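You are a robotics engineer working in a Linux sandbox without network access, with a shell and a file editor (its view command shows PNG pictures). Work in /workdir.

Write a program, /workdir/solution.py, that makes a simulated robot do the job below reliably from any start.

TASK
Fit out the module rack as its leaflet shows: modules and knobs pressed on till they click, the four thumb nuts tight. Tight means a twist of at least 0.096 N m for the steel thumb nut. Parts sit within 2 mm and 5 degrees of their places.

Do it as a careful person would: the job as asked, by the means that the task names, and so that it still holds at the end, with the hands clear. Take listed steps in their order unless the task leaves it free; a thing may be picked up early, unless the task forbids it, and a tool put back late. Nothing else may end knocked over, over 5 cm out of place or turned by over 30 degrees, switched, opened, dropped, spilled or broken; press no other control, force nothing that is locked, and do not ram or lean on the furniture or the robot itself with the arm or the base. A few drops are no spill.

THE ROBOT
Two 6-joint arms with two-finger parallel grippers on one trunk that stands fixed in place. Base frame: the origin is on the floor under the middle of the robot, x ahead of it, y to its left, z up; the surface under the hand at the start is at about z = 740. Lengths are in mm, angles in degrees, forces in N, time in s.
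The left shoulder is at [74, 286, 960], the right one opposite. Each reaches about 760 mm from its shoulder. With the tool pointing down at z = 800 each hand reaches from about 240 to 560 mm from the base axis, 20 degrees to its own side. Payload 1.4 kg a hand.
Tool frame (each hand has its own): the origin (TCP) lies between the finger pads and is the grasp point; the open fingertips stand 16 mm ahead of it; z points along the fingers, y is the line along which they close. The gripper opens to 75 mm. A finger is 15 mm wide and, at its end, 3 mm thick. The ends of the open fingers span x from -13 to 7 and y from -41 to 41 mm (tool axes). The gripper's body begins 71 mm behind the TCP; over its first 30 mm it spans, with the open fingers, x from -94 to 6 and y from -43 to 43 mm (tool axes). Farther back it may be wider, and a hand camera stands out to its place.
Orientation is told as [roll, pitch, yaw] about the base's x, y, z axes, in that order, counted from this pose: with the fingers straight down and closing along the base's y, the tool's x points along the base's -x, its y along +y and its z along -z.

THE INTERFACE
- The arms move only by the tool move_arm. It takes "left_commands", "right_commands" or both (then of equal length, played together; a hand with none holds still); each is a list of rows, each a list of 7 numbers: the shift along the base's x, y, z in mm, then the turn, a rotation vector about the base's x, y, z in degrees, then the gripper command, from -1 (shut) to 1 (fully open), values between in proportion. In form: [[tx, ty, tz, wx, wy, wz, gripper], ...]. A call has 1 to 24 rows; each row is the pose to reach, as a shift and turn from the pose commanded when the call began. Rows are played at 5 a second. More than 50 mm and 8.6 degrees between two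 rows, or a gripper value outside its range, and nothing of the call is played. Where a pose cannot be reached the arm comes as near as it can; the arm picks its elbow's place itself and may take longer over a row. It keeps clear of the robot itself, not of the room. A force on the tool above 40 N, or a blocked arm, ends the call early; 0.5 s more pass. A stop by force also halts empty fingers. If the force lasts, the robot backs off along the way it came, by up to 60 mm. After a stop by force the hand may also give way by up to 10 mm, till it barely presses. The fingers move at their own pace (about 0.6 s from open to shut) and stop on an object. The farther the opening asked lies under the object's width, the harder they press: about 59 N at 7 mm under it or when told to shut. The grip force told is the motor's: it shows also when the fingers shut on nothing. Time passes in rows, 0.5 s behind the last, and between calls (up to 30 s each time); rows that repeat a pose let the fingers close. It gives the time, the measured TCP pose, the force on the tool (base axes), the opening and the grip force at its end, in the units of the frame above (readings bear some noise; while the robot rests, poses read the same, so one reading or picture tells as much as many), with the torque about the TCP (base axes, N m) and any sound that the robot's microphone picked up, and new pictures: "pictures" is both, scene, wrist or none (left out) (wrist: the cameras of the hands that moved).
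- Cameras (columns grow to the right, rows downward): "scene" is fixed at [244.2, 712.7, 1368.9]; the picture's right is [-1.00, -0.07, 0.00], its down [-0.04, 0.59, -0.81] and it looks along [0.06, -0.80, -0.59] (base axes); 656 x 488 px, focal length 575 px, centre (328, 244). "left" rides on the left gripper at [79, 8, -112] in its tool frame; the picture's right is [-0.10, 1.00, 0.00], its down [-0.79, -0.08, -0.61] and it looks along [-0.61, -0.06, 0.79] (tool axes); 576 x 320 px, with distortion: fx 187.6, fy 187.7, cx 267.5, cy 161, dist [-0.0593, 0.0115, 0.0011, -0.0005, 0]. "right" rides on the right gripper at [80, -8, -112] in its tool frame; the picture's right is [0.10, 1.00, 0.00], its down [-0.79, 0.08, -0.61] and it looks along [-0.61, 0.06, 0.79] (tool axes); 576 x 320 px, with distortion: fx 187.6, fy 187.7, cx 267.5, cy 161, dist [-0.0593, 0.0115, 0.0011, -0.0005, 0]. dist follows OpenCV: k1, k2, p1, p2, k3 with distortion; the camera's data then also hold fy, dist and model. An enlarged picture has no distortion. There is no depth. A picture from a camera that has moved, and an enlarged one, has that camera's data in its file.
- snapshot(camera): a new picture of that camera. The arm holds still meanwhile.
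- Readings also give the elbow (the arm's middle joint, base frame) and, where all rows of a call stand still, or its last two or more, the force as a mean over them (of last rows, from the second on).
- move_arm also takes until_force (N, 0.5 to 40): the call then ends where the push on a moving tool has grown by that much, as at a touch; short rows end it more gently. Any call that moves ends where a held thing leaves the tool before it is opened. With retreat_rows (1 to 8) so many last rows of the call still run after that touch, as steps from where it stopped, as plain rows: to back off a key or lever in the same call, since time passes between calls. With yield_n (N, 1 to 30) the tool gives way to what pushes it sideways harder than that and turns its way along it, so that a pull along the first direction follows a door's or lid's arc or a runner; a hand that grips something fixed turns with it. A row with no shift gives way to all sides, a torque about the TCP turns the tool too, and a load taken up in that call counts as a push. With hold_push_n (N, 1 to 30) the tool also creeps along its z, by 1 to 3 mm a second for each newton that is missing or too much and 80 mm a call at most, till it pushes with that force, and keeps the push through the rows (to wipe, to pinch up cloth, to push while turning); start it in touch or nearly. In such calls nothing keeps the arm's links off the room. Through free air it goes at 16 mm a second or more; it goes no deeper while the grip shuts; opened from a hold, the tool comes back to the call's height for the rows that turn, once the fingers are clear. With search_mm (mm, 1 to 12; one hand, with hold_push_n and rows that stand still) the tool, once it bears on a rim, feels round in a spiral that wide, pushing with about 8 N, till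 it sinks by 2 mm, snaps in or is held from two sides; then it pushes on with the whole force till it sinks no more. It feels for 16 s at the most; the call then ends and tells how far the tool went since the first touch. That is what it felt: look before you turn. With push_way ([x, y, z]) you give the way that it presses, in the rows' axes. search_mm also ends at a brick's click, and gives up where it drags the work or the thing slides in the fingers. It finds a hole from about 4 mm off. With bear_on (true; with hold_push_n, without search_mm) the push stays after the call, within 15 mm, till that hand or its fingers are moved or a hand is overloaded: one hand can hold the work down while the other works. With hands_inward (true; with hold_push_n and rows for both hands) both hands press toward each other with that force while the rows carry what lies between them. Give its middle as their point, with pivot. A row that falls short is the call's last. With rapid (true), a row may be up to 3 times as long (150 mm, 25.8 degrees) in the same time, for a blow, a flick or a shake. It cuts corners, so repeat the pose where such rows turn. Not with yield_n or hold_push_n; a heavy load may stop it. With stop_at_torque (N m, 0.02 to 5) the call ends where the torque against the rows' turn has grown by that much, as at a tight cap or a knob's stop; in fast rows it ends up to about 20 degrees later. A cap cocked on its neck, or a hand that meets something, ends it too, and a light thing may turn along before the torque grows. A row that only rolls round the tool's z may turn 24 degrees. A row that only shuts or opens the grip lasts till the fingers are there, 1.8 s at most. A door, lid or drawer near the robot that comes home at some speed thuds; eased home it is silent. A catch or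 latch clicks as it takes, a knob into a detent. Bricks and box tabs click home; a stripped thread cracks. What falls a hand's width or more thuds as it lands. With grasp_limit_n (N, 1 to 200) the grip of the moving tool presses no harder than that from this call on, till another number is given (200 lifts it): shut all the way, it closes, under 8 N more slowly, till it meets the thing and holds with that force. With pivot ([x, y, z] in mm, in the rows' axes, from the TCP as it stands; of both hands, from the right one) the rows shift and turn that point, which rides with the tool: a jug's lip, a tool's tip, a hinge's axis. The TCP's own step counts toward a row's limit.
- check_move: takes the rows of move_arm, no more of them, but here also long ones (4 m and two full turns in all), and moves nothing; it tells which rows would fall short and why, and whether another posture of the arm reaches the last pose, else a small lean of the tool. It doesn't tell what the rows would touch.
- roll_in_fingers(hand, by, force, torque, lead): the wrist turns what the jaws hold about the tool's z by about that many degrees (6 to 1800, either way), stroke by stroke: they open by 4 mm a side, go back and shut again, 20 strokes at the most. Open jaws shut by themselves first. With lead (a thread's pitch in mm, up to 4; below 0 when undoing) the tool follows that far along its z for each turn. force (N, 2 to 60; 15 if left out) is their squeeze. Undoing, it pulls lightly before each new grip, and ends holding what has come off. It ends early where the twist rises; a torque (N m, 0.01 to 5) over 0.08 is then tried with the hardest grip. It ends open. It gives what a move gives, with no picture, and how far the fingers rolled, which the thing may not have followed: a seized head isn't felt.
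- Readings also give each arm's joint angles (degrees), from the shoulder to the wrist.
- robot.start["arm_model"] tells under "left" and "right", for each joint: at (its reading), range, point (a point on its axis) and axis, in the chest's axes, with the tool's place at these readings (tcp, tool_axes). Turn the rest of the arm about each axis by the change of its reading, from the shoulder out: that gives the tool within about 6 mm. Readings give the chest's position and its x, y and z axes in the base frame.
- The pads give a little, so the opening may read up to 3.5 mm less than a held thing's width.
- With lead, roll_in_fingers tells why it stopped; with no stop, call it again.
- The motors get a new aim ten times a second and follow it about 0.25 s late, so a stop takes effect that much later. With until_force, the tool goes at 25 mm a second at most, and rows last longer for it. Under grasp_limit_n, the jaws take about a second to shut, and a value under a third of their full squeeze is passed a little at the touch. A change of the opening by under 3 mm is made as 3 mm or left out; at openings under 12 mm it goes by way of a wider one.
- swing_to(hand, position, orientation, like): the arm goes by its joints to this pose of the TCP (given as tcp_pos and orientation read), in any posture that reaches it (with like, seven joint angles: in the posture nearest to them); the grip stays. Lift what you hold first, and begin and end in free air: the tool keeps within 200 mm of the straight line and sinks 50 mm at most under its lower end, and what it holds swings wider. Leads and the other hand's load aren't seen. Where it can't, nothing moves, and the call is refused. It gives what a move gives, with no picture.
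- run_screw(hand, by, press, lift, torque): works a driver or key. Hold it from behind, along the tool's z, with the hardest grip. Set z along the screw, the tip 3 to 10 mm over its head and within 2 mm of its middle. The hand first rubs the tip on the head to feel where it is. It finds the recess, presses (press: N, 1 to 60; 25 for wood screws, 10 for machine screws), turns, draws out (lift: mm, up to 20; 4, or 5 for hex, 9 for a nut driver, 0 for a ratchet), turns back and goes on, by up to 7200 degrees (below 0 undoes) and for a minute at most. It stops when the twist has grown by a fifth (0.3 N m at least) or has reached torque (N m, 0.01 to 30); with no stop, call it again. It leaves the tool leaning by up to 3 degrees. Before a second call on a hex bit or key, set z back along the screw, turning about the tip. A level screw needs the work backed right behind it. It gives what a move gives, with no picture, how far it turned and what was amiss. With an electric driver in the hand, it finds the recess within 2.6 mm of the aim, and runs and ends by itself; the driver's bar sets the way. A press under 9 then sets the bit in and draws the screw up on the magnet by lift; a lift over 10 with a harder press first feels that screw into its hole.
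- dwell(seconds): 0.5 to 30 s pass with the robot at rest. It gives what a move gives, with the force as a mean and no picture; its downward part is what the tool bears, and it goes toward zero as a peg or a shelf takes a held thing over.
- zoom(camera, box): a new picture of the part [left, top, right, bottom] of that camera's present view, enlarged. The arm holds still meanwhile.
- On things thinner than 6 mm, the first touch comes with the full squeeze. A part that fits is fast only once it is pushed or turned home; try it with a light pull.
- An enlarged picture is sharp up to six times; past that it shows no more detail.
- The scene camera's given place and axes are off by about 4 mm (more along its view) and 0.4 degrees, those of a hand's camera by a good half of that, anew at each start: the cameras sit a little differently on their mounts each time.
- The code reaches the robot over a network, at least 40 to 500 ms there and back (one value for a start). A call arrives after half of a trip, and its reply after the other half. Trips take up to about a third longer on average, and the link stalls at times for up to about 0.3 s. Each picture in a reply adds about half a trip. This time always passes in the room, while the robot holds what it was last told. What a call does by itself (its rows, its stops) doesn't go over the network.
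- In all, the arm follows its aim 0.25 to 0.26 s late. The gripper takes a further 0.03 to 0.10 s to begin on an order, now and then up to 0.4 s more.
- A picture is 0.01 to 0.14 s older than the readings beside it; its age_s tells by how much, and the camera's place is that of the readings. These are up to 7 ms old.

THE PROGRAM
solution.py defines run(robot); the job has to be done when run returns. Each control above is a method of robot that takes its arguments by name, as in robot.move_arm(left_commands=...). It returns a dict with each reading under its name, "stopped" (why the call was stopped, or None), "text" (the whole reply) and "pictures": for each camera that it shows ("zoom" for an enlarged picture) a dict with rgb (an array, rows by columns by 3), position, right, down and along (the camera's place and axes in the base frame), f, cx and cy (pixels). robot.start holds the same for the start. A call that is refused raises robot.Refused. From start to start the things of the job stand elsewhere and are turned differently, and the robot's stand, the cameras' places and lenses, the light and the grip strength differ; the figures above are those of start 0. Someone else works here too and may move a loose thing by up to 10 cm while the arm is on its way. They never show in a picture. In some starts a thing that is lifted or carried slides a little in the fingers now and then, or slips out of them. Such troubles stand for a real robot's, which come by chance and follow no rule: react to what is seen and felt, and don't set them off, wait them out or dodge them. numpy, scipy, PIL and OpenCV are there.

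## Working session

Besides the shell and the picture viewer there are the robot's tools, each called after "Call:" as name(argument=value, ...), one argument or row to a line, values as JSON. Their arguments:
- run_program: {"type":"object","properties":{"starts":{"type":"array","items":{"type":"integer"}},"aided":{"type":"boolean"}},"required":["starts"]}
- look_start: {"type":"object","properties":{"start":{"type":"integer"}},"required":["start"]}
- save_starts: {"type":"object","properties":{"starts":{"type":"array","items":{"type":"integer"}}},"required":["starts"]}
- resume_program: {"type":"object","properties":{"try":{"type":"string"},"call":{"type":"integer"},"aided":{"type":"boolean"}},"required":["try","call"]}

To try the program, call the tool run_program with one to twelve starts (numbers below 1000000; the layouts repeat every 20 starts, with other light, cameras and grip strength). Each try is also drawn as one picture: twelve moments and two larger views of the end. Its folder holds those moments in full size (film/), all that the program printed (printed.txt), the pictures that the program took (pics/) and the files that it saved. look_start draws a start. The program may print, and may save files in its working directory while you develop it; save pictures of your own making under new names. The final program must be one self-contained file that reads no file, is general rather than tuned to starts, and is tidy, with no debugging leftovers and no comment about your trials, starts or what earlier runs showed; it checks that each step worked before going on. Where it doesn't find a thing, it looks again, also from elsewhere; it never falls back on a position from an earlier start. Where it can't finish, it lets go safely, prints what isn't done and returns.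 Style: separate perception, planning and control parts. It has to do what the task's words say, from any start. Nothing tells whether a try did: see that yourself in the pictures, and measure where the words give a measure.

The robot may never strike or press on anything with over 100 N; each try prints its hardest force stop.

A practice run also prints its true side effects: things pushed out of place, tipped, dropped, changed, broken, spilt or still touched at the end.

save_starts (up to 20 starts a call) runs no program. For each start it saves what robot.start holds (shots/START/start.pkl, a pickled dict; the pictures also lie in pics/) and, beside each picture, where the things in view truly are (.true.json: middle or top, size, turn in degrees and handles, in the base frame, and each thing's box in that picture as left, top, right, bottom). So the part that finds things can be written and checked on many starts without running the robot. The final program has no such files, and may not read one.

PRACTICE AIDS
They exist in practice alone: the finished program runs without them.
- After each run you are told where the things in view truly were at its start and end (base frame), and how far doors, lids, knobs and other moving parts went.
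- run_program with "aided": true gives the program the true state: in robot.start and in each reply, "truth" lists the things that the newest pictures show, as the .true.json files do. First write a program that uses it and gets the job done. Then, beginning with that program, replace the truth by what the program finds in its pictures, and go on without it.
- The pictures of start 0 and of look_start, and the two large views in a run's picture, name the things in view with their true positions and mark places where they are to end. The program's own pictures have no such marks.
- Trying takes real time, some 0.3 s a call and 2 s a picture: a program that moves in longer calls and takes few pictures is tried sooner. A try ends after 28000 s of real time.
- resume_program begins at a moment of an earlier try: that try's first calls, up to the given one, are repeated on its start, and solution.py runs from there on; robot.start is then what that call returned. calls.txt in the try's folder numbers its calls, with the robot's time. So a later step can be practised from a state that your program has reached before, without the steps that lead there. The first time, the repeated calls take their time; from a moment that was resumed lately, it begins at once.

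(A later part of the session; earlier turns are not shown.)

```bash
cd /workdir && cat src/p6_plan.py; cat tmp/t4.py | head -40
```

```text
# ======================================================================================================
# Planning: grasps and transfers
# ======================================================================================================

# Where a part belongs: on which thing, its pose there, and how far above that pose the two first meet.
Seat = namedtuple("Seat", "base local entry")
# A way to pinch a thing, in its frame: the line of closing is y of axes; the fingertips stay short of the faces.
Pinch = namedtuple("Pinch", "centre axes width cost faces")
# held is the thing's pose in the tool frame; centre is the point of the thing that lies between the pads.
Grasp = namedtuple("Grasp", "cost hand tool held centre width opening")
Rest = namedtuple("Rest", "turn settled cost")
# A grasp, and the pose to which it brings the thing: its seat if final, else a place on the board.
Move = namedtuple("Move", "cost grasp target final")

STEEPEST = np.cos(56 * DEG)         # the fingers never point farther from straight down
ROOM_COST = np.array([np.inf, 6.0, 3.0, 1.2, 0.3, 0.0])         # for no room, and for each margin of the terrain
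ROUGH = 11                                                      # a rough check takes one in so many points
RELEASE = {True: 9.0, False: 18.0}                              # how far the fingers open at a seat, and elsewhere


def seat_of(world, thing, colour):
    if thing.kind == "module":
        return Seat(world.rack, pose((0, SLOT_Y[colour], SEAT_Z)), 52.0)
    if thing.kind == "nut":
        return Seat(world.rack, pose((HOLE_X, SLOT_Y[colour], SEAT_Z + PANEL_Z)), STUD_TOP - SEAT_Z - PANEL_Z)
    return Seat(world.modules[colour], pose((SHAFT_X[thing.kind], 0, KNOB_Z)), SHAFT_TOP - KNOB_Z)


def pinches(thing):
    if thing.kind == "module":
        handle = np.array([HANDLE_X, 0, PANEL_Z + 10])
        return [*(Pinch(handle, rots(2, k * np.pi / 2), (25.8, 7.8)[k % 2], 2.0 * (k % 2), [(-EZ, 8.7)]) for k in range(4)),
                *(Pinch(np.array([29, y, PANEL_Z / 2]), rots(0, k * np.pi / 2), PANEL_Z, 2 + abs(y) / 8, [])
                  for k in (-1, 1) for y in (-17, -8, 8, 17))]
    radius, height = RADIUS[thing.kind], HEIGHT[thing.kind]
    middle, off = (8.2, 2.5) if thing.kind == "nut" else (height / 2, 4.2)
    return [*(Pinch(z * EZ, np.eye(3), 2 * radius, cost, [(-EZ, z), (EZ, height - z), (EX, radius), (-EX, radius)])
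              for z, cost in ((middle, 0.0), (middle - off, 2.0), (middle + off, 2.0))),
            *(Pinch(height / 2 * EZ, rots(0, k * np.pi / 2), height, 3.0, []) for k in (-1, 1))]


def rests(thing):
    """The ways to set a thing down: its turn as the fingers open, the turn to which it settles, and the cost."""
    if thing.kind == "module":
        return [Rest(R, R, 0.0) for R in rots(0, np.array([0, 1, -1]) * LYING_MODULE)]
    leaning = [(0, 0), (180, 180)] + [(k * a, k * b) for k in (-1, 1) for a, b in ((20, 0), (90, 90), (104, 90))]
    return [Rest(rots(1, a * DEG), rots(1, b * DEG), 1.0 * (a != b)) for a, b in leaning]


def pinched_turns(thing, T, pinch, step):
    """How a thing may be turned once the pads have squared it up, and by how much they turn it."""
    if not thing.round:
        return T[None, :3, :3], np.zeros(1)
    across = unit(np.cross(EZ, T[:3, 2]) + 1e-3 * np.cross(T[:3, 2], EX))
    level = np.c_[np.cross(across, T[:3, 2]), across, T[:3, 2]]
    spins = np.arange(0, 360, step) if pinch.faces else [0]
    spin, askew = (a.ravel() * DEG for a in np.meshgrid(spins, np.arange(-30, 31, step)))
    return level @ rots(2, spin) @ rots(0, askew), np.abs(askew)


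def grasp_choices(thing, T, pinch, spare, floor, step=15):
    """Tool poses that pinch a thing which rests at T, its poses in the tool, the costs, and a number for each way to hold it."""
    turns, askew = pinched_turns(thing, T, pinch, step)
    grips = pinch.axes @ tool_axes(0.0, np.arange(0, 360, step / 2) * DEG)
    axes = turns[:, None] @ grips
    i, j = np.nonzero((axes[..., 2, 2] < -STEEPEST) & (np.abs(axes[..., 2, 1]) < 0.62) & (askew[:, None] * 11 < spare - 5))
    axes, grips, centre = axes[i, j], grips[j], carry(T, pinch.centre)
    overshoot = np.full(len(axes), 11.0)           # how far the fingertips reach past the centre
    for normal, distance in [(-axes[:, 2], centre[2] - floor + 0.5), *((n @ grips, d) for n, d in pinch.faces)]:
        free = distance - 1.2 - np.abs(normal[:, :2]) @ [FINGERTIP_HALF, pinch.width / 2 + 2.5]
        overshoot = np.where(normal[:, 2] > STEEPEST, np.minimum(overshoot, free / np.maximum(normal[:, 2], 0.1)), overshoot)
    pads = np.c_[np.full(len(axes), GRIP_POINT[0]), 0 * overshoot, FINGERTIP_Z - overshoot]
    tools = poses_of(centre - np.einsum("nij,nj->ni", axes, pads), axes)
    held = poses_of(pads - pinch.centre @ grips, grips.transpose(0, 2, 1))
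    costs = pinch.cost + (askew[i] / (12 * DEG)) ** 2 + 16 * axes[:, 2, 1] ** 2 + 0.6 * np.maximum(4 - overshoot, 0) ** 1.5
    return tools, held, np.where(overshoot > 0, costs, np.inf), j


def effort(world, hand, tools, lift):
    """What it costs an arm to come down on each of some tool poses: a stretched arm is a shaky one."""
    q, above = (world.errors[hand].rough_joints(shifted(tools, height * EZ)) for height in (0, lift))
    room = np.minimum(joint_room(q), joint_room(above)) / DEG
    cost = (np.maximum(12 - room, 0) / 6) ** 2 + (np.maximum(-q[..., 2] / DEG - 10, 0) / 25) ** 2
    return np.where(room > 2, cost, np.inf)


def leaning(tools, scale):
    """What it costs to tilt the hand away from the tilt at which its camera sees best."""
    return ((np.arcsin(-tools[..., 2, 0]) / DEG - 8) / scale) ** 2


def crowded(costs, world, terrain, hand, tools, opening, stride=1):
    """Adds to the costs of some tool poses what it costs the hand to come near other things or the robot's stand."""
    mount, possible = world.mount(hand), np.isfinite(costs)
    room = terrain.room(tools[possible], hand_points(mount, opening)[::stride])
    bulk = carry_all(tools[possible], np.vstack([BODY_POINTS[::9], carry(mount, CAMERA_POINTS[::3])])[::min(stride, 4)])
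    from_stand = np.maximum(bulk[..., 0] - STAND_FRONT, bulk[..., 2] - STAND_TOP).min(1)
    costs = costs.copy()
    costs[possible] += ROOM_COST[np.searchsorted((0, *Terrain.MARGINS), room)] + (np.maximum(32 - from_stand, 0) / 10) ** 2
    return costs


def upright(T):
    return T[2, 2] > np.cos(8 * DEG)


def leaders(costs, groups, count):
    """The numbers of the few cheapest entries of each group."""
    order = np.lexsort((costs, groups))
    rank = np.arange(len(order)) - np.searchsorted(groups[order], groups[order])
    return order[(rank < count) & np.isfinite(costs[order])]


class Planner:
    """Plans how one part gets to its seat, by way of places on the board where one grasp will not do."""

    MOVE_COST = 5.0

    def __init__(self, world, thing, seat, hand, but=(), extra=()):
        self.world, self.thing, self.seat, self.hand = world, thing, seat, hand
        self.terrain, self.rests = terrain_of(world, [thing, *but], extra), rests(thing)
        self.rng = np.random.default_rng(len(thing.misses))
        aloft = [] if thing.round else [pose((400, 0, 1000), rest.turn) for rest in self.rests]
        self.own = [(T, Terrain([(thing.shape, T)])) for T in aloft]
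        self.grasps, self.free_places, self.onward = (functools.lru_cache(None)(method) for method in
                                                      (self.grasps, self.free_places, self.onward))

    def suited(self, grasps, turn):
        """Those grasps in which the thing can be taken up or set down when it is turned so."""
        ups = [grasp.held[:3, :3] @ turn[2] for grasp in grasps]
        grasps = [grasp for grasp, up in zip(grasps, ups) if up[2] < -STEEPEST and abs(up[1]) < 0.1]
        for aloft, own in self.own:
            if aloft[2, :3] @ turn[2] > 0.9:
                grasps = [grasp for grasp in grasps if own.room(aloft @ inverse(grasp.held)[None],
                                                                hand_points(self.world.mounts[self.hand], grasp.opening))]
        return grasps

    def grasps(self, hand):
        """For each way to hold the thing, the hand's best grasp on it where it lies."""
        found = self.search_grasps(hand, 15)
        if self.thing.round and (not found or found[0].cost > 6):
            found = self.search_grasps(hand, 7.5)
        return found if self.thing.round else self.suited(found, self.world.pose(self.thing)[:3, :3])

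    def search_grasps(self, hand, step):
        world, thing, found = self.world, self.thing, []
        floors = np.unique(world.floor(world.middle(thing) + level_shifts(20, 20)))
        for pinch, spare, floor in itertools.product(pinches(thing), (16, 9), floors):
            tools, held, costs, ways = grasp_choices(thing, world.pose(thing), pinch, spare, floor, step)
            costs = costs + effort(world, hand, tools, 26) + leaning(tools, 35) + 1.5 * (spare < 10) + 0.7 * (hand != self.hand)
            for axes in thing.misses:
                costs += 5 * np.exp(2 * ((tools[:, :3, :3] * axes).sum((1, 2)) - 3))
            opening = pinch.width + spare
            landed = shifted(tools, np.abs(tools[:, 2, 1:2]) * spare / 2 * EZ)      # a low fingertip may touch the floor
            best = leaders(costs, ways, 8 if found and found[0].cost < 1.5 else len(costs))
            best = best[leaders(crowded(costs[best], world, self.terrain, hand, landed[best], opening, ROUGH), ways[best], 90 / step)]
            costs = crowded(costs[best], world, self.terrain, hand, landed[best], opening)
            found += [Grasp(costs[k], hand, tools[best[k]], held[best[k]], pinch.centre, pinch.width, opening)
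                      for k in leaders(costs, ways[best], 1)]
            found.sort(key=lambda grasp: grasp.cost)
        return found

    def plain_grasps(self, hand, turn):
        """Some grasps on the thing wherever it rests on the board, turned so."""
        T, found = resting(self.thing.shape, turn, np.zeros(3), 0.0), []
        for pinch in pinches(self.thing)[:1 if self.thing.round else None]:
            tools, _, costs, _ = grasp_choices(self.thing, T, pinch, 16, 0.0)
            found += [Grasp(cost, hand, tool, inverse(tool) @ T, pinch.centre, pinch.width, pinch.width + 16)
                      for cost, tool in zip(costs, tools) if cost < pinch.cost + 1.0]
        return self.suited([found[k] for k in self.rng.permutation(len(found))[:90]], turn)

    def free_places(self, k):
        """Random poses on the board in which the thing may be set down in its k-th way, and their costs."""
        world, shape, terrain = self.world, self.thing.shape, self.terrain
        T = resting(shape, self.rests[k].turn, np.zeros(3), 0.0)
        outline = np.unique(np.round(carry(T, shape.skin)[:, :2] / 5), axis=0) * 5
        footprint = np.c_[outline, np.full(len(outline), 2.0)]
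        spots = carry(world.pose(world.board), self.rng.uniform(-1, 1, (1000 if self.thing.round else 12000, 3)) * [*BOARD_HALF, 0])
        frames = poses_of(spots, rots(2, self.rng.uniform(0, 2 * np.pi, len(spots))))
        support = footprint * [[2.2, 2.2, 1], [0.6, 0.8, 1]][not self.thing.round]
        frames = frames[(world.floor(carry_all(frames, support[::ROUGH // 2])) == BOARD_Z).all(1)]
        frames = frames[terrain.room(frames, footprint[::ROUGH]) >= 7]
        frames = frames[terrain.room(frames, footprint) >= 7][:250]
        tight = sum(terrain.room(frames, footprint + spare * unit(footprint * [1, 1, 0])) < 10 for spare in (0, 10, 22))
        far = np.linalg.norm(frames[:, :2, 3] - world.pose(world.rack)[:2, 3], axis=1)
        return frames @ T, self.rests[k].cost + 0.8 * tight + far / 300

    def goals(self, stops):
        """Where the next move may lead with so many stops to make: turn, poses, and the cost from there on."""
        if stops == 0:
            spins = np.arange(0, 360, 15) * DEG if self.thing.round else np.zeros(1)
            yield np.eye(3), self.world.pose(self.seat.base) @ self.seat.local @ poses_of(0.0, rots(2, spins)), 0 * spins
        for k, rest in enumerate(self.rests) if stops else ():
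            if upright(rest.settled) == (stops == 1) and rest.settled[2, 2] > -0.5:
                targets, costs = self.free_places(k)
                yield rest.turn, targets, costs + self.MOVE_COST + self.onward(k, stops - 1)

    def onward(self, k, stops):
        """The cost of the way to the seat, with so many more stops, from each free place of the k-th kind."""
        rest, targets = self.rests[k], self.free_places(k)[0]
        starts = targets @ inverse(resting(self.thing.shape, rest.turn, np.zeros(3), 0.0))
        starts = starts @ resting(self.thing.shape, rest.settled, np.zeros(3), 0.0)
        best = np.full(len(starts), np.inf)
        for hand in HANDS:
            plain = self.plain_grasps(hand, rest.settled)
            for turn, targets, costs in self.goals(stops):
                grasps = self.suited(plain, turn)
                if grasps and len(targets) and len(starts):
                    ahead = self.holding(grasps, targets, costs[:, None], stops == 0, ROUGH).min(0)
                    ahead += [grasp.cost for grasp in grasps]
                    best = np.minimum(best, self.holding(grasps, starts, ahead, False, ROUGH).min(1))
        return best

    def holding(self, grasps, targets, costs, final, stride=1):
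        """Adds to some costs what it takes to hold the thing at each target (rows) in each grasp (columns)."""
        world, hand = self.world, grasps[0].hand
        tools = targets[:, None] @ np.linalg.inv([grasp.held for grasp in grasps])
        costs = costs + leaning(tools, 15 if final else 35) + effort(world, hand, tools, self.seat.entry + 14 if final else 26)
        if final and self.thing.kind == "nut":
            turned = targets[:, None] @ pose(R=rots(2, -75 * DEG)) @ np.linalg.inv(targets[:, None]) @ tools
            costs += np.minimum(effort(world, hand, turned, 0), 4)
        widths = np.array([grasp.width for grasp in grasps])
        for width in np.unique(widths):
            same = widths == width
            costs[:, same] = crowded(costs[:, same], world, self.terrain, hand, tools[:, same], width + RELEASE[final], stride)
        return costs

    def best_move(self, choices, goals, final):
        """The cheapest move to any of the goals, with a grasp out of one of the lists."""
        moves, start = [], self.world.pose(self.thing)[:3, 3]
        for turn, targets, costs in goals:
            for grasps in filter(None, (self.suited(grasps, turn)[:40] for grasps in choices)):
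                costs_ = (costs + np.linalg.norm(targets[:, :3, 3] - start, axis=1) / 250)[:, None] + [g.cost for g in grasps]
                rough = self.holding(grasps, targets, costs_, final, ROUGH)
                for g, grasp in enumerate(grasps):
                    best = np.argsort(rough[:, g])[:6]
                    exact = self.holding([grasp], targets[best], costs_[best, g:g + 1], final)[:, 0]
                    moves += [Move(cost, grasp, targets[t], final) for cost, t in zip(exact, best) if np.isfinite(cost)]
        return min(moves, key=lambda move: move.cost, default=None)

    def next_move(self):
        """The first move of the best way to the seat; its cost is that of the whole way."""
        choices, best = [self.grasps(hand) for hand in HANDS], None
        for stops in range(0 if upright(self.world.pose(self.thing)) else 1, 4) if any(choices) else ():
            if best is None or best.cost > (stops + 1.5) * self.MOVE_COST + 3 * stops:
                move = self.best_move(choices, self.goals(stops), stops == 0)
                best = move if move and (best is None or move.cost < best.cost) else best
        return best

    def aside(self, grasps=None):
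        """The best move to any free place, with one of the given grasps or of all."""
        goals = ((rest.turn, *self.free_places(k), 4 * (1 - rest.settled[2, 2])) for k, rest in enumerate(self.rests))
        return self.best_move([grasps] if grasps else [self.grasps(hand) for hand in HANDS],
                              ((turn, targets, costs + lying) for turn, targets, costs, lying in goals), False)


def plan_strokes(world, nut):
    """The hand, and its tool poses round a nut in the sense of tightening, that give the longest easy stroke."""
    terrain, point, options = terrain_of(world, [nut]), carry(world.pose(nut), 9.5 * EZ), []
    for hand, tilt in itertools.product(HANDS, np.arange(8, 40, 7) * DEG):
        radial = np.arctan2(*(point - arm_base(hand))[1::-1])
        axes = tool_axes(radial + np.arange(105, -106, -15) * DEG, tilt)
        tools = poses_of(point - axes @ GRIP_POINT, axes)
        costs = crowded(effort(world, hand, tools, 22), world, terrain, hand, tools, 2 * RADIUS["nut"] + 12)
        for first, last in itertools.combinations(range(len(tools)), 2):
            options.append((last - first - 1.5 * costs[first:last + 1].max(), hand, tools[first:last + 1]))
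    worth, hand, tools = max(options, key=lambda option: option[0])
    return (hand, tools) if np.isfinite(worth) else None
exec(open('/workdir/tmp/lib.py').read())
def truth_of(s):
    seen={}
    for f in glob.glob(f'/workdir/shots/{s}/pics/*.true.json'):
        for t in json.load(open(f))['things']: seen[(t['name'],tuple(t['centre']))]=t
    return list(seen.values())
def nearest(world,s,p):
    p=carry(pose((*RACKS[s],750))@inverse(world.pose(world.rack)),p); T=truth_of(s)
    t=min(T,key=lambda t:np.linalg.norm(t['centre']-p)); return f"{t['name']} t{t['tilt']} d{np.linalg.norm(t['centre']-p):.1f}"
if __name__=='__main__':
  run=sys.argv[1]; s=int(run.split('start')[1])%20
  R=Replay(run); world=R.world; ims=[]; album=[]
  for e,h,op,p in R.pictures():
    if not e['zoom']:
        fit=find_rack(world,p)
        if not world.rack.found: world.put(world.rack, pose((*fit.T[:2,3], BOARD_Z), rots(2, np.arctan2(fit.T[1,0],fit.T[0,0]))), spread((60,60,0.1),(0.05,0.05,10)))
        world.seen_at(h, world.rack, inverse(p.T)@fit.T, 4*fit.covariance+spread(1,.3))
    world.observe(p,h,op-2.5)
    if not world.board.found: world.put(world.board, best_guesses(world.board.shape,[world.pose(world.rack)@pose((-60,0,0))],world.solids(),[p],50,1)[0], spread((5,5,.1),(.05,.05,1)))
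    album.append(p)
    if len(album)==2: world.anchor(world.board); album=album[1:]+[p]
  t0=time.time()
  for c,m in world.modules.items():
    spots=sorted((sp for p in album[:1]+album[9:11] for sp in module_spots(world,p,c)),key=lambda s:-s[0])
    for a,place in spots[:1]:
        v=Verdict(world,[m],place,album,35); print(c,int(a),len(v.views),'%.2f %.2f'%(v.score,v.lead),nearest(world,s,carry(v.fit.T,[0,0,36.5])),'%.1f'%(time.time()-t0))
        world.put(m,v.fit.T,v.fit.covariance)
  spots=sorted((sp for p in album if p.f>200 for sp in small_spots(world,p)),key=lambda s:-s[0]); done=[]; print(len(spots),time.time()-t0)
  for a,place,colours in spots:
    if any(np.linalg.norm(place-d)<12 for d in done): continue
    done.append(place)
    v=Verdict(world,[k for k in world.knobs if k.colour in colours]+world.nuts[:1],place,album,6)
    if v.score: print('%.2f'%a,colours,len(v.views),v.thing,'t%.0f %.2f %.2f'%(np.degrees(np.arccos(v.fit.T[2,2])),v.score,v.lead),'|',nearest(world,s,carry(v.fit.T,v.thing.shape.middle)))
  print(time.time()-t0)
```

Call:
run_program(
  starts=[1,7],
)

```text
start 1: the program ran to its end; ended at 341 s after 95 calls; force stops 0; side effects: none; picture: runs/020_start1/film.png
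truly, at the start (base frame, mm): red module middle [471.0, -225.0, 786.0], turned -90.0 degrees; large red knob middle [356.0, -131.0, 758.0], turned 89.0 degrees; small red knob middle [311.0, -109.0, 758.0], turned 4.0 degrees; steel thumb nut middle [261.0, -27.0, 756.0], turned 92.0 degrees; blue module middle [471.0, 190.0, 786.0], turned -90.0 degrees; large blue knob middle [283.0, 202.0, 758.0], turned -172.0 degrees; small blue knob middle [342.0, -205.0, 758.0], turned 13.0 degrees; steel thumb nut middle [420.0, 143.0, 756.0], turned -105.0 degrees; yellow module middle [471.0, -150.0, 786.0], turned -90.0 degrees; large yellow knob middle [308.0, -17.0, 758.0], turned 152.0 degrees; small yellow knob middle [419.0, -102.0, 758.0], turned -37.0 degrees; steel thumb nut middle [358.0, -25.0, 756.0], turned -121.0 degrees; green module middle [471.0, 265.0, 786.0], turned -90.0 degrees; large green knob middle [224.0, -140.0, 753.0], turned -50.0 degrees; small green knob middle [388.0, 335.0, 758.0], turned 6.0 degrees; steel thumb nut middle [324.0, -168.0, 756.0], turned -155.0 degrees
truly, at the end (base frame, mm): red module middle [471.0, -225.0, 786.0], turned -90.0 degrees; large red knob middle [356.0, -131.0, 758.0], turned 89.0 degrees; small red knob middle [311.0, -109.0, 758.0], turned 4.0 degrees; steel thumb nut middle [261.0, -27.0, 756.0], turned 92.0 degrees; blue module middle [471.0, 190.0, 786.0], turned -90.0 degrees; large blue knob middle [283.0, 202.0, 758.0], turned -172.0 degrees; small blue knob middle [342.0, -205.0, 758.0], turned 13.0 degrees; steel thumb nut middle [420.0, 143.0, 756.0], turned -105.0 degrees; yellow module middle [471.0, -150.0, 786.0], turned -90.0 degrees; large yellow knob middle [308.0, -17.0, 758.0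], turned 152.0 degrees; small yellow knob middle [419.0, -102.0, 758.0], turned -37.0 degrees; steel thumb nut middle [358.0, -25.0, 756.0], turned -121.0 degrees; green module middle [471.0, 265.0, 786.0], turned -90.0 degrees; large green knob middle [224.0, -140.0, 753.0], turned -50.0 degrees; small green knob middle [388.0, 335.0, 758.0], turned 6.0 degrees; steel thumb nut middle [324.0, -168.0, 756.0], turned -155.0 degrees

start 7: the program ran to its end; ended at 338 s after 94 calls; force stops 0; side effects: none; picture: runs/020_start7/film.png
truly, at the start (base frame, mm): red module middle [492.0, -220.0, 770.0], turned 90.0 degrees; large red knob middle [403.0, -107.0, 758.0], turned 1.0 degrees; small red knob middle [364.0, 102.0, 758.0], turned -2.0 degrees; steel thumb nut middle [335.0, 60.0, 756.0], turned 115.0 degrees; blue module middle [554.0, 176.0, 770.0], turned -106.0 degrees; large blue knob middle [638.0, 50.0, 751.0], turned 95.0 degrees; small blue knob middle [276.0, -84.0, 748.0], turned -156.0 degrees; steel thumb nut middle [403.0, 107.0, 756.0], turned -169.0 degrees; yellow module middle [521.0, -150.0, 786.0], turned -90.0 degrees; large yellow knob middle [361.0, -67.0, 758.0], turned 88.0 degrees; small yellow knob middle [308.0, -129.0, 758.0], turned 58.0 degrees; steel thumb nut middle [370.0, 18.0, 756.0], turned -178.0 degrees; green module middle [438.0, 280.0, 770.0], turned -91.0 degrees; large green knob middle [275.0, -46.0, 753.0], turned -93.0 degrees; small green knob middle [427.0, 333.0, 758.0], turned -141.0 degrees; steel thumb nut middle [409.0, -43.0, 756.0], turned -154.0 degrees
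truly, at the end (base frame, mm): red module middle [492.0, -219.0, 770.0], turned 90.0 degrees; large red knob middle [403.0, -107.0, 758.0], turned 1.0 degrees; small red knob middle [364.0, 102.0, 758.0], turned -2.0 degrees; steel thumb nut middle [335.0, 60.0, 756.0], turned 115.0 degrees; blue module middle [554.0, 176.0, 770.0], turned -106.0 degrees; large blue knob middle [638.0, 50.0, 751.0], turned 95.0 degrees; small blue knob middle [276.0, -84.0, 748.0], turned -156.0 degrees; steel thumb nut middle [403.0, 107.0, 756.0], turned -169.0 degrees; yellow module middle [510.0, -122.0, 786.0], turned -90.0 degrees; large yellow knob middle [361.0, -67.0, 758.0], turned 88.0 degrees; small yellow knob middle [308.0, -129.0, 758.0], turned 57.0 degrees; steel thumb nut middle [370.0, 18.0, 756.0], turned -178.0 degrees; green module middle [438.0, 280.0, 770.0], turned -91.0 degrees; large green knob middle [275.0, -46.0, 753.0], turned -93.0 degrees; small green knob middle [427.0, 333.0, 758.0], turned -141.0 degrees; steel thumb nut middle [409.0, -43.0, 756.0], turned -154.0 degrees
```

```bash
cd /workdir; cat runs/020_start1/trace.txt | cut -c1-200
```

```text
[3]   see l f188 cam [-2.  -1.3  0.7  0.2 -0.1 -0. ] r0.70
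[4]   see l f348 cam [-0.2 -3.2  0.3  0.4  0.1  0.3] r0.73 b0.44
[6]   see l f188 cam [-1.6  0.4 -1.9 -0.9 -0.  -0.6] r0.57 b0.71
[7]   see l f347 cam [ 0.7  0.2  0.3 -0.   0.1  0. ] r0.67 b0.68
[10]   see l f188 cam [ 2.  -1.1  0.8 -0.1  0.1  0.1] r0.71 b0.59
[11]   see l f346 cam [-0.1  0.2 -0.3 -0.  -0.  -0. ] r0.77 b0.10
[13]   see l f188 cam [-1.  -0.8 -1.7  0.  -0.1  0.1] r0.70 b0.52
[14]   see l f344 cam [-0.3 -0.6 -0.   0.1  0.  -0. ] r0.76 b0.40
[22]   see r f188 cam [-1.4  2.9  3.1 -0.6 -0.2 -0.2] r0.59 b0.59
[23]   see r f351 cam [-0.  -0.8  0.   0.2 -0.   0. ] r0.61 b0.73
[25]   see r f188 cam [ 1.5  2.8  6.9  0.7 -0.2 -0.6] r0.40 b0.75
[26]   see r f346 cam [ 8.  -2.5  0.8 -0.   0.9 -0.2] r0.62 b0.61
[28]   see r f188 cam [-2.  -1.9 -0.3 -0.3 -0.  -0.2] r0.68 b0.61
[29]   see r f347 cam [ 0.2 -0.5  0.1  0.1  0.   0.1] r0.76 b0.46
[31]   see r f188 cam [ 1.  -0.2  1.6 -0.   0.1  0.2] r0.60 b0.66
[32]   see r f346 cam [ 0.6 -0.2 -0.   0.   0.1  0. ] r0.63 b0.48
[32] prepared 80.50 24.84
[34]   see r f350 cam [-0.8  2.  -1.   0.4 -0.1 -0.1] r0.55 b0.64
[34]   verdict [   8. -245.   30.] 35 n1 red module a0 0.78 0.32 cpu 0.68
[34]   verdict [  31. -162.   30.] 35 n1 yellow module a0 0.64 0.29 cpu 0.81
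[36]   see r f350 cam [ 0.4 -0.6  2.  -0.  -0.1  0. ] r0.70 b0.58
[36]   verdict [ 11. 169.  30.] 35 n1 blue module a0 0.72 0.28 cpu 0.79
[36]   verdict [ 12. 251.  30.] 35 n1 green module a0 0.73 0.24 cpu 0.80
[36]   verdict [-178.  176.    7.] 6 n1 blue large knob a0 0.76 0.13 cpu 0.15
[36]   verdict [-71. 334.  -3.] 6 n1 green small knob a90 0.65 0.01 cpu 0.20
[36]   verdict [ 47. 366.  -3.] 6 n1 thumb nut a90 0.67 0.06 cpu 0.13
[36]   verdict [-147.  353.   -3.] 6 n1 thumb nut a180 0.57 0.03 cpu 0.11
[36]   verdict [147. 360.  -3.] 6 n1 thumb nut a0 0.44 0.00 cpu 0.13
[36]   verdict [-211.  361.   -3.] 6 n1 thumb nut a91 0.58 0.03 cpu 0.12
[36]   verdict [ 98. 367.  -3.] 6 n1 thumb nut a90 0.44 0.04 cpu 0.13
[36]   verdict [-26. 370.  -3.] 6 n1 thumb nut a0 0.60 0.00 cpu 0.12
[36]   verdict [128. 179.  -3.] 6 n1 thumb nut a90 0.33 0.03 cpu 0.13
[36]   verdict [101. 253.   7.] 6 n1 thumb nut a48 0.62 0.17 cpu 0.30
[36]   verdict [-51. 254.   7.] 6 n1 thumb nut a91 0.60 0.08 cpu 0.13
[36]   verdict [ 98. 137.   7.] 6 n1 thumb nut a49 0.50 0.12 cpu 0.29
[36]   verdict [  1. 139.   7.] 6 n1 thumb nut a90 0.35 0.03 cpu 0.15
[36]   verdict [ 30. 136.   7.] 6 n1 thumb nut a90 0.25 0.01 cpu 0.16
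[36]   verdict [-73. 110.   7.] 6 n1 thumb nut a0 0.29 0.00 cpu 0.13
[36]   verdict [-46. 162.   7.] 6 n1 thumb nut a89 0.53 0.05 cpu 0.12
[36]   verdict [-247.  350.   -3.] 6 n1 thumb nut a90 0.44 0.07 cpu 0.12
[36]   verdict [-243.  323.   -3.] 6 n1 thumb nut a90 0.32 0.04 cpu 0.12
[36]   verdict [ 72. 155.   7.] 6 n1 thumb nut a90 0.62 0.09 cpu 0.15
[36]   verdict [-107. -156.    7.] 6 n1 red large knob a0 0.61 0.14 cpu 0.23
[36]   verdict [-238. -159.   -3.] 6 n1 green large knob a90 0.53 0.04 cpu 0.16
[36]   verdict [-120. -222.    7.] 6 n1 blue small knob a0 0.30 0.05 cpu 0.18
[36]   verdict [-151. -126.    7.] 6 n1 red small knob a0 0.66 0.18 cpu 0.21
[36]   verdict [-138. -184.    7.] 6 n1 thumb nut a1 0.76 0.01 cpu 0.08
[36]   verdict [ -61. -177.    7.] 6 n1 thumb nut a91 0.51 0.05 cpu 0.11
[36]   verdict [ -60. -117.    7.] 6 n1 thumb nut a90 0.40 0.00 cpu 0.12
[36]   verdict [-260. -201.   -3.] 6 n1 thumb nut a180 0.41 0.01 cpu 0.09
[36]   verdict [  67. -190.    7.] 6 n1 thumb nut a179 0.58 0.03 cpu 0.11
[36]   verdict [-259.  -85.   -3.] 6 n1 thumb nut a90 0.53 0.04 cpu 0.09
[36]   verdict [  92. -122.    7.] 6 n1 thumb nut a90 0.29 0.03 cpu 0.26
[36]   verdict [  95. -214.    7.] 6 n1 thumb nut a125 0.38 0.04 cpu 0.21
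[36]   verdict [  23. -191.    7.] 6 n1 thumb nut a91 0.59 0.08 cpu 0.11
[36]   verdict [ -23. -191.    7.] 6 n1 thumb nut a91 0.63 0.09 cpu 0.12
[36]   verdict [   7. -191.    7.] 6 n1 thumb nut a92 0.61 0.06 cpu 0.12
[38]   see r f350 cam [ 1.3 -0.7 -0.6  0.1 -0.2 -0.2] r0.71 b0.84 rlk0.84 blk0.87
[38]   verdict [ -42. -122.    7.] 6 n2 yellow small knob a179 0.49 0.02 cpu 0.44
[38]   verdict [-154.  -36.    7.] 6 n1 thumb nut a90 0.38 0.02 cpu 0.09
[38]   verdict [-201.  -48.    7.] 6 n1 thumb nut a0 0.78 0.00 cpu 0.09
[38]   verdict [-102.  -45.    7.] 6 n1 thumb nut a1 0.66 0.02 cpu 0.14
[38]   verdict [-84.  -8.   7.] 6 n1 thumb nut a90 0.39 0.02 cpu 0.16
[38]   verdict [  70. -117.    7.] 6 n1 thumb nut a90 0.24 0.06 cpu 0.12
[38]   verdict [-230.  199.   -3.] 6 n2 thumb nut a89 0.35 0.02 cpu 0.35
[38]   verdict [-221.  -21.    7.] 6 n1 thumb nut a90 0.28 0.00 cpu 0.17
[38]   verdict [-221.  227.    7.] 6 n1 thumb nut a116 0.34 0.05 cpu 0.18
[38]   verdict [-83.  65.   7.] 6 n1 thumb nut a91 0.51 0.13 cpu 0.15
[38]   verdict [-230.  123.   -3.] 6 n2 thumb nut a90 0.29 0.03 cpu 0.35
[38]   verdict [-259.  111.   -3.] 6 n1 thumb nut a89 0.38 0.09 cpu 0.09
[38]   verdict [-119.  -19.    7.] 6 n1 thumb nut a90 0.46 0.06 cpu 0.13
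[38]   verdict [-154.   17.    7.] 6 n1 thumb nut a90 0.35 0.03 cpu 0.10
[38]   verdict [-260.   13.   -3.] 6 n1 thumb nut a90 0.34 0.00 cpu 0.10
[38]   verdict [-113.   73.    7.] 6 n1 thumb nut a90 0.30 0.04 cpu 0.11
[40]   see r f350 cam [ 0.3 -0.5 -1.1 -0.1  0.3 -0.1] b0.83 rm0.64 ym0.54
[40]   verdict [-120. -225.    7.] 6 n2 blue small knob a0 0.32 0.10 cpu 0.29
[40]   verdict [ -49. -189.    7.] 6 n1 thumb nut a92 0.61 0.08 cpu 0.11
[40]   verdict [  70. -191.    7.] 6 n2 thumb nut a90 0.49 0.02 cpu 0.21
[40]   verdict [ 142. -169.   -3.] 6 n1 thumb nut a0 0.31 0.00 cpu 0.07
[40]   verdict [ -23. -270.    7.] 6 n1 thumb nut a90 0.64 0.15 cpu 0.10
[40]   verdict [  23. -270.    7.] 6 n1 thumb nut a90 0.65 0.14 cpu 0.09
[40]   verdict [  29. -193.    7.] 6 n2 thumb nut a91 0.53 0.08 cpu 0.22
[40]   verdict [ -17. -193.    7.] 6 n2 thumb nut a0 0.46 0.00 cpu 0.22
[40]   verdict [  90. -182.    7.] 6 n1 thumb nut a90 0.34 0.05 cpu 0.11
[40]   verdict [  90. -361.   -3.] 6 n1 thumb nut a90 0.48 0.02 cpu 0.13
[40]   verdict [-203. -359.   -3.] 6 n1 thumb nut a91 0.45 0.03 cpu 0.11
[40]   verdict [  95. -272.    7.] 6 n1 thumb nut a90 0.30 0.00 cpu 0.22
[40]   verdict [  95. -208.    7.] 6 n2 thumb nut a119 0.34 0.08 cpu 0.48
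[40]   verdict [-215. -314.    7.] 6 n1 thumb nut a90 0.38 0.01 cpu 0.21
[40]   verdict [  94. -312.    7.] 6 n1 thumb nut a90 0.41 0.03 cpu 0.25
[40]   verdict [  54. -358.   -3.] 6 n1 thumb nut a90 0.42 0.07 cpu 0.13
[40]   verdict [ -62. -357.   -3.] 6 n1 thumb nut a90 0.41 0.02 cpu 0.13
[40]   verdict [  -8. -358.   -3.] 6 n1 thumb nut a90 0.50 0.03 cpu 0.13
[43]   see r f350 cam [-0.3 -0.8 -0.5 -0.4  0.1 -0.1] r0.71 b0.83 tn0.75
[43]   verdict [153. 182.  -3.] 6 n1 thumb nut a90 0.26 0.01 cpu 0.10
[43]   verdict [148.  70.  -3.] 6 n1 thumb nut a90 0.37 0.07 cpu 0.15
[43]   verdict [128. -33.  -3.] 6 n1 thumb nut a180 0.38 0.00 cpu 0.12
[43]   verdict [99. -2.  7.] 6 n1 thumb nut a23 0.43 0.04 cpu 0.28
[43]   verdict [101.  70.   7.] 6 n1 thumb nut a115 0.51 0.10 cpu 0.31
[43]   verdict [  13. -104.    7.] 6 n1 thumb nut a90 0.46 0.13 cpu 0.14
[43]   verdict [101. -75.   7.] 6 n1 thumb nut a22 0.48 0.04 cpu 0.25
[43]   verdict [  41. -103.    7.] 6 n2 thumb nut a89 0.54 0.06 cpu 0.23
[43]   verdict [ 135. -148.   -3.] 6 n1 thumb nut a90 0.26 0.00 cpu 0.10
[43]   verdict [ 137. -138.   -3.] 6 n2 thumb nut a90 0.27 0.00 cpu 0.16
[43]   verdict [-52. 187.   7.] 6 n2 thumb nut a180 0.49 0.04 cpu 0.24
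[46]   see l f350 cam [ 0.6 -0.1 -0.  -0.2 -0.2 -0.1] b0.84 gm0.79 tn0.34 blk0.83 gsk0.36
[46]   verdict [-32. 204.   7.] 6 n1 thumb nut a90 0.15 0.02 cpu 0.15
[46]   verdict [ 10. 381.  -3.] 6 n1 thumb nut a90 0.53 0.06 cpu 0.10
[46]   verdict [-24. 381.  -3.] 6 n2 thumb nut a180 0.57 0.00 cpu 0.21
[46]   verdict [-51. 382.  -3.] 6 n2 thumb nut a90 0.56 0.02 cpu 0.21
[46]   verdict [-96. 357.  -3.] 6 n2 thumb nut a0 0.54 0.02 cpu 0.20
[46]   verdict [ 89. 366.  -3.] 6 n2 thumb nut a90 0.36 0.01 cpu 0.22
[46]   verdict [-23. 362.  -3.] 6 n2 thumb nut a91 0.50 0.05 cpu 0.23
[46]   verdict [-22. 350.  -3.] 6 n2 thumb nut a90 0.50 0.03 cpu 0.21
[46]   verdict [-137.  354.   -3.] 6 n2 thumb nut a0 0.48 0.00 cpu 0.21
[46]   verdict [-181.  355.   -3.] 6 n2 thumb nut a0 0.41 0.00 cpu 0.20
[46]   verdict [ 73. 383.  -3.] 6 n2 thumb nut a90 0.39 0.05 cpu 0.22
[46]   verdict [-212.  312.    7.] 6 n2 thumb nut a142 0.41 0.01 cpu 0.42
[46]   verdict [-93. 327.  -3.] 6 n2 thumb nut a147 0.44 0.02 cpu 0.45
[46]   verdict [-212.  357.   -3.] 6 n2 thumb nut a90 0.53 0.02 cpu 0.20
[46]   verdict [-262.  152.   -3.] 6 n3 thumb nut a90 0.50 0.03 cpu 0.21
[46]   verdict [-254.  334.   -3.] 6 n2 thumb nut a0 0.36 0.02 cpu 0.20
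[46]   verdict [-54. 349.  -3.] 6 n2 thumb nut a90 0.48 0.01 cpu 0.21
[46]   verdict [-20. 324.  -3.] 6 n1 thumb nut a90 0.38 0.01 cpu 0.21
[46]   verdict [ 38. 271.   7.] 6 n1 thumb nut a90 0.61 0.11 cpu 0.13
[46]   verdict [ 94. 313.   7.] 6 n1 thumb nut a122 0.39 0.01 cpu 0.20
[48]   see l f350 cam [ 1.9  1.1  0.5 -0.3  0.4 -0. ] r0.76 b0.82 bm0.76
[48]   verdict [ 71. 157.   7.] 6 n2 thumb nut a0 0.45 0.04 cpu 0.24
[48]   verdict [-41. 123.   7.] 6 n1 thumb nut a0 0.70 0.06 cpu 0.16
[48]   verdict [138.  44.  -3.] 6 n2 thumb nut a90 0.34 0.04 cpu 0.26
[48]   verdict [ 77. -64.   7.] 6 n1 thumb nut a90 0.38 0.06 cpu 0.13
[48]   verdict [156.  35.  -3.] 6 n2 thumb nut a89 0.36 0.02 cpu 0.26
[48]   verdict [139. 118.  -3.] 6 n1 thumb nut a90 0.43 0.00 cpu 0.15
[48]   verdict [ 95. -99.   7.] 6 n1 thumb nut a90 0.31 0.01 cpu 0.21
[48]   verdict [133. -41.  -3.] 6 n2 thumb nut a90 0.30 0.00 cpu 0.25
[48]   verdict [100. -40.   7.] 6 n2 thumb nut a90 0.41 0.09 cpu 0.63
[48]   verdict [108. -11.  -3.] 6 n2 thumb nut a90 0.42 0.03 cpu 0.61
[48]   verdict [74. 61.  7.] 6 n1 thumb nut a90 0.59 0.01 cpu 0.12
[48]   verdict [107. 147.  -3.] 6 n2 thumb nut a90 0.39 0.04 cpu 0.64
[48]   verdict [102. 105.   7.] 6 n2 thumb nut a90 0.38 0.03 cpu 0.53
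[48]   verdict [  4. 223.   7.] 6 n1 thumb nut a90 0.30 0.11 cpu 0.11
[48]   verdict [-53. 154.   7.] 6 n2 thumb nut a90 0.46 0.00 cpu 0.20
[48]   verdict [111.  70.  -3.] 6 n2 thumb nut a91 0.32 0.01 cpu 0.59
[50]   see l f350 cam [ 0.4  0.3 -0.3 -0.   0.1 -0.1] b0.82 bm0.83 gm0.78 gsk0.30
[50]   verdict [ 17. 203.   7.] 6 n2 thumb nut a90 0.29 0.04 cpu 0.28
[50]   verdict [-18. 204.   7.] 6 n2 thumb nut a180 0.22 0.02 cpu 0.28
[50]   verdict [-93. 382.  -3.] 6 n2 thumb nut a91 0.45 0.04 cpu 0.16
[50]   verdict [-94. 359.  -3.] 6 n3 thumb nut a0 0.47 0.00 cpu 0.29
[50]   verdict [ 71. 188.   7.] 6 n1 thumb nut a89 0.39 0.03 cpu 0.15
[50]   verdict [142. 215.  -3.] 6 n2 thumb nut a89 0.41 0.06 cpu 0.20
[50]   verdict [-20. 359.  -3.] 6 n2 thumb nut a91 0.50 0.01 cpu 0.22
[50]   verdict [-94. 326.  -3.] 6 n3 thumb nut a90 0.42 0.03 cpu 0.68
[50]   verdict [134. 130.  -3.] 6 n3 thumb nut a90 0.30 0.00 cpu 0.38
[50]   verdict [-53. 349.  -3.] 6 n3 thumb nut a90 0.40 0.02 cpu 0.32
[50]   verdict [-122.  378.   -3.] 6 n2 thumb nut a90 0.33 0.02 cpu 0.21
[50]   verdict [ 68. 270.   7.] 6 n2 thumb nut a91 0.52 0.02 cpu 0.23
[50]   verdict [-12. 270.   7.] 6 n2 thumb nut a90 0.48 0.05 cpu 0.23
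[50]   verdict [ 44. 270.   7.] 6 n2 thumb nut a90 0.44 0.03 cpu 0.23
[50]   verdict [-54. 373.  -3.] 6 n2 thumb nut a90 0.56 0.01 cpu 0.24
[50]   verdict [  6. 270.   7.] 6 n2 thumb nut a90 0.47 0.01 cpu 0.22
[50]   verdict [ 27. 270.   7.] 6 n2 thumb nut a90 0.47 0.01 cpu 0.19
[50]   verdict [-19. 324.  -3.] 6 n2 thumb nut a89 0.38 0.02 cpu 0.46
[50]   verdict [109. 140.  -3.] 6 n3 thumb nut a89 0.34 0.02 cpu 0.90
[52]   see l f350 cam [-0.7 -0.9  0.   0.  -0.3  0. ] b0.82 rm0.80 ym0.58 tn0.72 rlk0.80 glk0.21 rsk0.81
[52]   verdict [  16. -360.   -3.] 6 n2 green large knob a90 0.30 0.01 cpu 0.40
[52]   verdict [  52. -361.   -3.] 6 n1 green large knob a90 0.19 0.01 cpu 0.23
[52]   verdict [-248. -188.   -3.] 6 n2 thumb nut a90 0.27 0.00 cpu 0.19
[52]   verdict [ -50. -185.    7.] 6 n2 thumb nut a91 0.47 0.02 cpu 0.22
[52]   verdict [ -50. -162.    7.] 6 n1 thumb nut a90 0.44 0.02 cpu 0.09
[52]   verdict [ -51. -237.    7.] 6 n1 thumb nut a90 0.53 0.01 cpu 0.13
[52]   verdict [ -52. -257.    7.] 6 n1 thumb nut a90 0.46 0.01 cpu 0.12
[52]   verdict [-253. -256.   -3.] 6 n2 thumb nut a0 0.31 0.04 cpu 0.22
[52]   verdict [-158. -237.    7.] 6 n3 thumb nut a90 0.19 0.01 cpu 0.29
[52]   verdict [-255. -146.   -3.] 6 n2 thumb nut a90 0.36 0.01 cpu 0.18
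[52]   verdict [-164. -335.   -3.] 6 n2 thumb nut a90 0.28 0.02 cpu 0.24
[52]   verdict [-196. -342.   -3.] 6 n2 thumb nut a90 0.39 0.03 cpu 0.22
[52]   verdict [-239. -110.   -3.] 6 n2 thumb nut a180 0.24 0.00 cpu 0.20
[52]   verdict [-222. -225.    7.] 6 n2 thumb nut a90 0.36 0.00 cpu 0.40
[52]   verdict [ -64. -343.   -3.] 6 n2 thumb nut a90 0.37 0.04 cpu 0.23
[52]   verdict [-229. -141.   -3.] 6 n2 thumb nut a90 0.37 0.00 cpu 0.43
[52]   verdict [-163. -166.    7.] 6 n2 thumb nut a90 0.25 0.01 cpu 0.20
[52]   verdict [-220.  -98.    7.] 6 n1 thumb nut a90 0.30 0.01 cpu 0.28
[52]   verdict [-256.  -89.   -3.] 6 n1 thumb nut a90 0.31 0.02 cpu 0.12
[54]   see l f350 cam [-0.2  0.3 -0.1  0.1  0.   0. ] r0.69 b0.86 tn0.75 rlk0.88 glk0.33 rsk0.84
[54]   verdict [-151.  -31.    7.] 6 n2 yellow large knob a0 0.56 0.11 cpu 0.37
[54]   verdict [140. -60.  -3.] 6 n2 thumb nut a90 0.33 0.07 cpu 0.21
[54]   verdict [  86. -170.    7.] 6 n1 thumb nut a90 0.39 0.02 cpu 0.17
[54]   verdict [ -82. -104.    7.] 6 n3 thumb nut a90 0.28 0.01 cpu 0.38
[54]   verdict [-250. -130.   -3.] 6 n3 thumb nut a90 0.30 0.00 cpu 0.32
[54]   verdict [-232.  -45.   -3.] 6 n1 thumb nut a59 0.61 0.23 cpu 0.21
[54]   verdict [-264.   58.   -3.] 6 n1 thumb nut a90 0.42 0.03 cpu 0.10
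[54]   verdict [-114.  -80.    7.] 6 n2 thumb nut a90 0.23 0.03 cpu 0.27
[54]   verdict [-261.   -5.   -3.] 6 n2 thumb nut a90 0.46 0.15 cpu 0.17
[54]   verdict [ 157. -210.   -3.] 6 n1 thumb nut a90 0.25 0.01 cpu 0.09
[54]   verdict [ -78. -171.    7.] 6 n2 thumb nut a90 0.28 0.02 cpu 0.21
[54]   verdict [-96. -38.   7.] 6 n3 thumb nut a1 0.69 0.08 cpu 0.40
[54]   verdict [-75.  -7.   7.] 6 n2 thumb nut a89 0.38 0.04 cpu 0.28
[54]   verdict [-251.   27.   -3.] 6 n2 thumb nut a90 0.20 0.03 cpu 0.19
[54]   verdict [123. -21.  -3.] 6 n2 thumb nut a91 0.45 0.05 cpu 0.28
[54]   verdict [-72.  69.   7.] 6 n2 thumb nut a90 0.63 0.04 cpu 0.21
[54]   verdict [-215.   28.    7.] 6 n2 thumb nut a90 0.25 0.01 cpu 0.40
[54]   verdict [-148.   17.    7.] 6 n2 thumb nut a90 0.24 0.02 cpu 0.21
[54]   verdict [-72.  47.   7.] 6 n2 thumb nut a91 0.57 0.03 cpu 0.29
[54]   verdict [-219.   93.    7.] 6 n1 thumb nut a90 0.26 0.03 cpu 0.20
[54] searched 201.60 105.42
[54] PART red_module [   9.7 -244.6   36.9] a0 0.78 
[54] PART blue_module [ 10.2 169.9  36.5] a0 0.72 
[54] PART yellow_module [   9.8 -169.4   36.6] a0 0.64 
[54] PART green_module [ 10.2 244.8  36.3] a0 0.73 
[54] PART thumb_nut [-102.6  -44.7    6.5] a1 0.69 
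[54] PART thumb_nut [-41.1 123.    6.4] a0 0.70 
[54] PART thumb_nut [-200.3  -46.7    6.4] a0 0.78 
[54] PART thumb_nut [-136.8 -188.1    6.6] a1 0.76 
[54] PART red_large_knob [-105.  -150.9    9. ] a0 0.61 
[54] PART blue_large_knob [-178.   181.6    8.8] a0 0.76 
[54] PART yellow_large_knob [-152.8  -36.6    8.7] a0 0.56 
[54] PART green_large_knob [-235.6 -158.4    0.8] a90 0.53 
[54] PART red_small_knob [-150.1 -128.9    8.9] a0 0.66 
[54] PART yellow_small_knob [ -42.6 -120.3    8.8] a179 0.49 
[54] PART green_small_knob [-74.4 318.1  -2.4] a90 0.65 
[54] examine red module
[57]   see r f344 cam [-0.4  0.8  1.  -0.1  0.2  0.1] b0.68 ym0.65
[57]   verdict [  10. -245.   37.] 25 n1 red module a0 0.71 0.22 cpu 0.63
[57] examine thumb nut
[59]   see r f676 cam [-0.6 -0.4  0.  -0.   0.1  0.1] rlk0.38 rsk0.75
[59]   verdict [-137. -188.    7.] 10 n1 thumb nut a1 0.69 0.11 cpu 0.13
[59] examine yellow module
[61]   see r f345 cam [ 0.9  1.4  0.4  0.  -0.2 -0.1] r0.78 b0.63 rm0.74 ysk0.41
[61]   verdict [  10. -170.   37.] 25 n1 yellow module a0 0.69 0.33 cpu 0.66
[61] examine green large knob
[63]   see r f684 cam [-0.4 -0.1 -0.2 -0.   0.1 -0. ] b0.58
[63]   verdict [-236. -158.    1.] 10 n1 green large knob a31 0.52 0.11 cpu 0.56
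[65]   see r f674 cam [ 0.4  0.  -0.1 -0.  -0.1  0. ] b0.78
[65]   verdict [-236. -158.    1.] 10 n2 green large knob a32 0.58 0.10 cpu 1.01
[65] examine red large knob
[67]   see r f684 cam [-0.1  0.1 -0.   0.   0.   0. ] r0.70 tn0.66
[67]   verdict [-105. -151.    9.] 10 n1 red large knob a1 0.61 0.13 cpu 0.23
[67] examine red small knob
[69]   see r f686 cam [-0.1 -0.3  0.1  0.   0.2 -0.1] tn0.74 rlk0.73 ylk0.47
[69]   verdict [-150. -129.    9.] 10 n1 red small knob a0 0.67 0.14 cpu 0.13
[69] examine yellow small knob
[71]   see r f684 cam [ 0.7 -1.   1.1 -0.2  0.1  0.1] r0.79 ym0.67 rlk0.77
[71]   verdict [ -43. -122.    9.] 10 n1 yellow small knob a0 0.43 0.14 cpu 0.25
[73]   see r f688 cam [ 0.   0.8 -0.3  0.   0.   0.1] r0.64 ym0.47
[73]   verdict [ -43. -122.    9.] 10 n2 yellow small knob a0 0.57 0.17 cpu 0.54
[73] examine thumb nut
[75]   see r f692 cam [ 0.4  0.3 -0.5  0.   0.1 -0. ] b0.72 ylk0.45
[75]   verdict [-200.  -47.    6.] 10 n1 thumb nut a0 0.67 0.14 cpu 0.14
[75] examine thumb nut
[77]   see r f695 cam [ 0.6  0.2  0.5  0.1 -0.  -0.1] r0.81 ylk0.72 ysk0.71
[77]   verdict [-103.  -45.    6.] 10 n1 thumb nut a0 0.65 0.11 cpu 0.18
[77] examine yellow large knob
[79]   see r f684 cam [ 0.  -0.1  0.1 -0.   0.1 -0. ] tn0.74
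[79]   verdict [-153.  -37.    9.] 10 n1 yellow large knob a0 0.45 0.07 cpu 0.13
[81]   see r f704 cam [-0.3 -0.  -0.2 -0.   0.1 -0.1] r0.56 b0.85 tn0.78 tn0.75
[81]   verdict [-153.  -37.    9.] 10 n2 yellow large knob a0 0.58 0.11 cpu 0.27
[81] examine thumb nut
[83]   see r f682 cam [ 0.8 -0.6  0.9  0.2  0.  -0.1] r0.59 bm0.77
[83]   verdict [-41. 123.   6.] 10 n1 thumb nut a1 0.71 0.08 cpu 0.17
[87]   see l f697 cam [ 0.9 -0.3  0.8  0.3  0.2  0.1] r0.79 bm0.81
[87]   verdict [-41. 123.   6.] 10 n2 thumb nut a0 0.74 0.27 cpu 0.31
[87] examine blue module
[89]   see l f348 cam [ 0.1 -0.2  0.2  0.  -0.2  0.2] r0.82 b0.62 gm0.81 tn0.26
[89]   verdict [ 10. 170.  36.] 25 n1 blue module a0 0.74 0.29 cpu 0.72
[89] examine blue large knob
[91]   see l f654 cam [ 1.2  0.1  0.2 -0.1 -0.3  0.1] 
[91]   verdict [-178.  182.    9.] 10 n1 blue large knob a0 0.72 0.10 cpu 0.24
[91] examine green module
[93]   see l f350 cam [ 0.4 -0.4 -0.3  0.1 -0.1 -0. ] b0.74 bm0.80
[93]   verdict [ 10. 245.  36.] 25 n1 green module a0 0.70 0.35 cpu 0.73
[93] examine green small knob
[95]   see l f679 cam [-0.1 -0.5  0.1 -0.1  0.1  0.1] b0.79
[95]   verdict [-75. 318.  -2.] 10 n1 green small knob a0 0.68 0.14 cpu 0.26
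[95] examined 340.40 166.29
[95] PART red_module [  10.2 -245.3   36.5] a0 0.71 sure
[95] PART blue_module [ 10.4 169.6  36.1] a0 0.74 sure
[95] PART yellow_module [  10.  -169.9   36.9] a0 0.69 sure
[95] PART green_module [ 10.5 244.7  36.3] a0 0.70 sure
[95] PART thumb_nut [-103.7  -45.1    6.5] a1 0.65 sure
[95] PART thumb_nut [-41.4 125.1   6.3] a0 0.74 sure
[95] PART thumb_nut [-200.3  -47.1    6.4] a0 0.67 sure
[95] PART thumb_nut [-137.2 -187.5    6.5] a1 0.69 sure
[95] PART red_large_knob [-104.9 -151.     8.4] a1 0.61 sure
[95] PART blue_large_knob [-177.1  181.4    8.6] a0 0.72 sure
[95] PART yellow_large_knob [-153.3  -36.9    8.6] a0 0.58 sure
[95] PART green_large_knob [-236.4 -161.5    2.6] a32 0.58 sure
[95] PART red_small_knob [-150.6 -129.8    8.7] a0 0.67 sure
[95] PART yellow_small_knob [ -42.1 -121.9    8.7] a1 0.57 sure
[95] PART green_small_knob [-73.1 314.3   8.6] a0 0.68 sure
```

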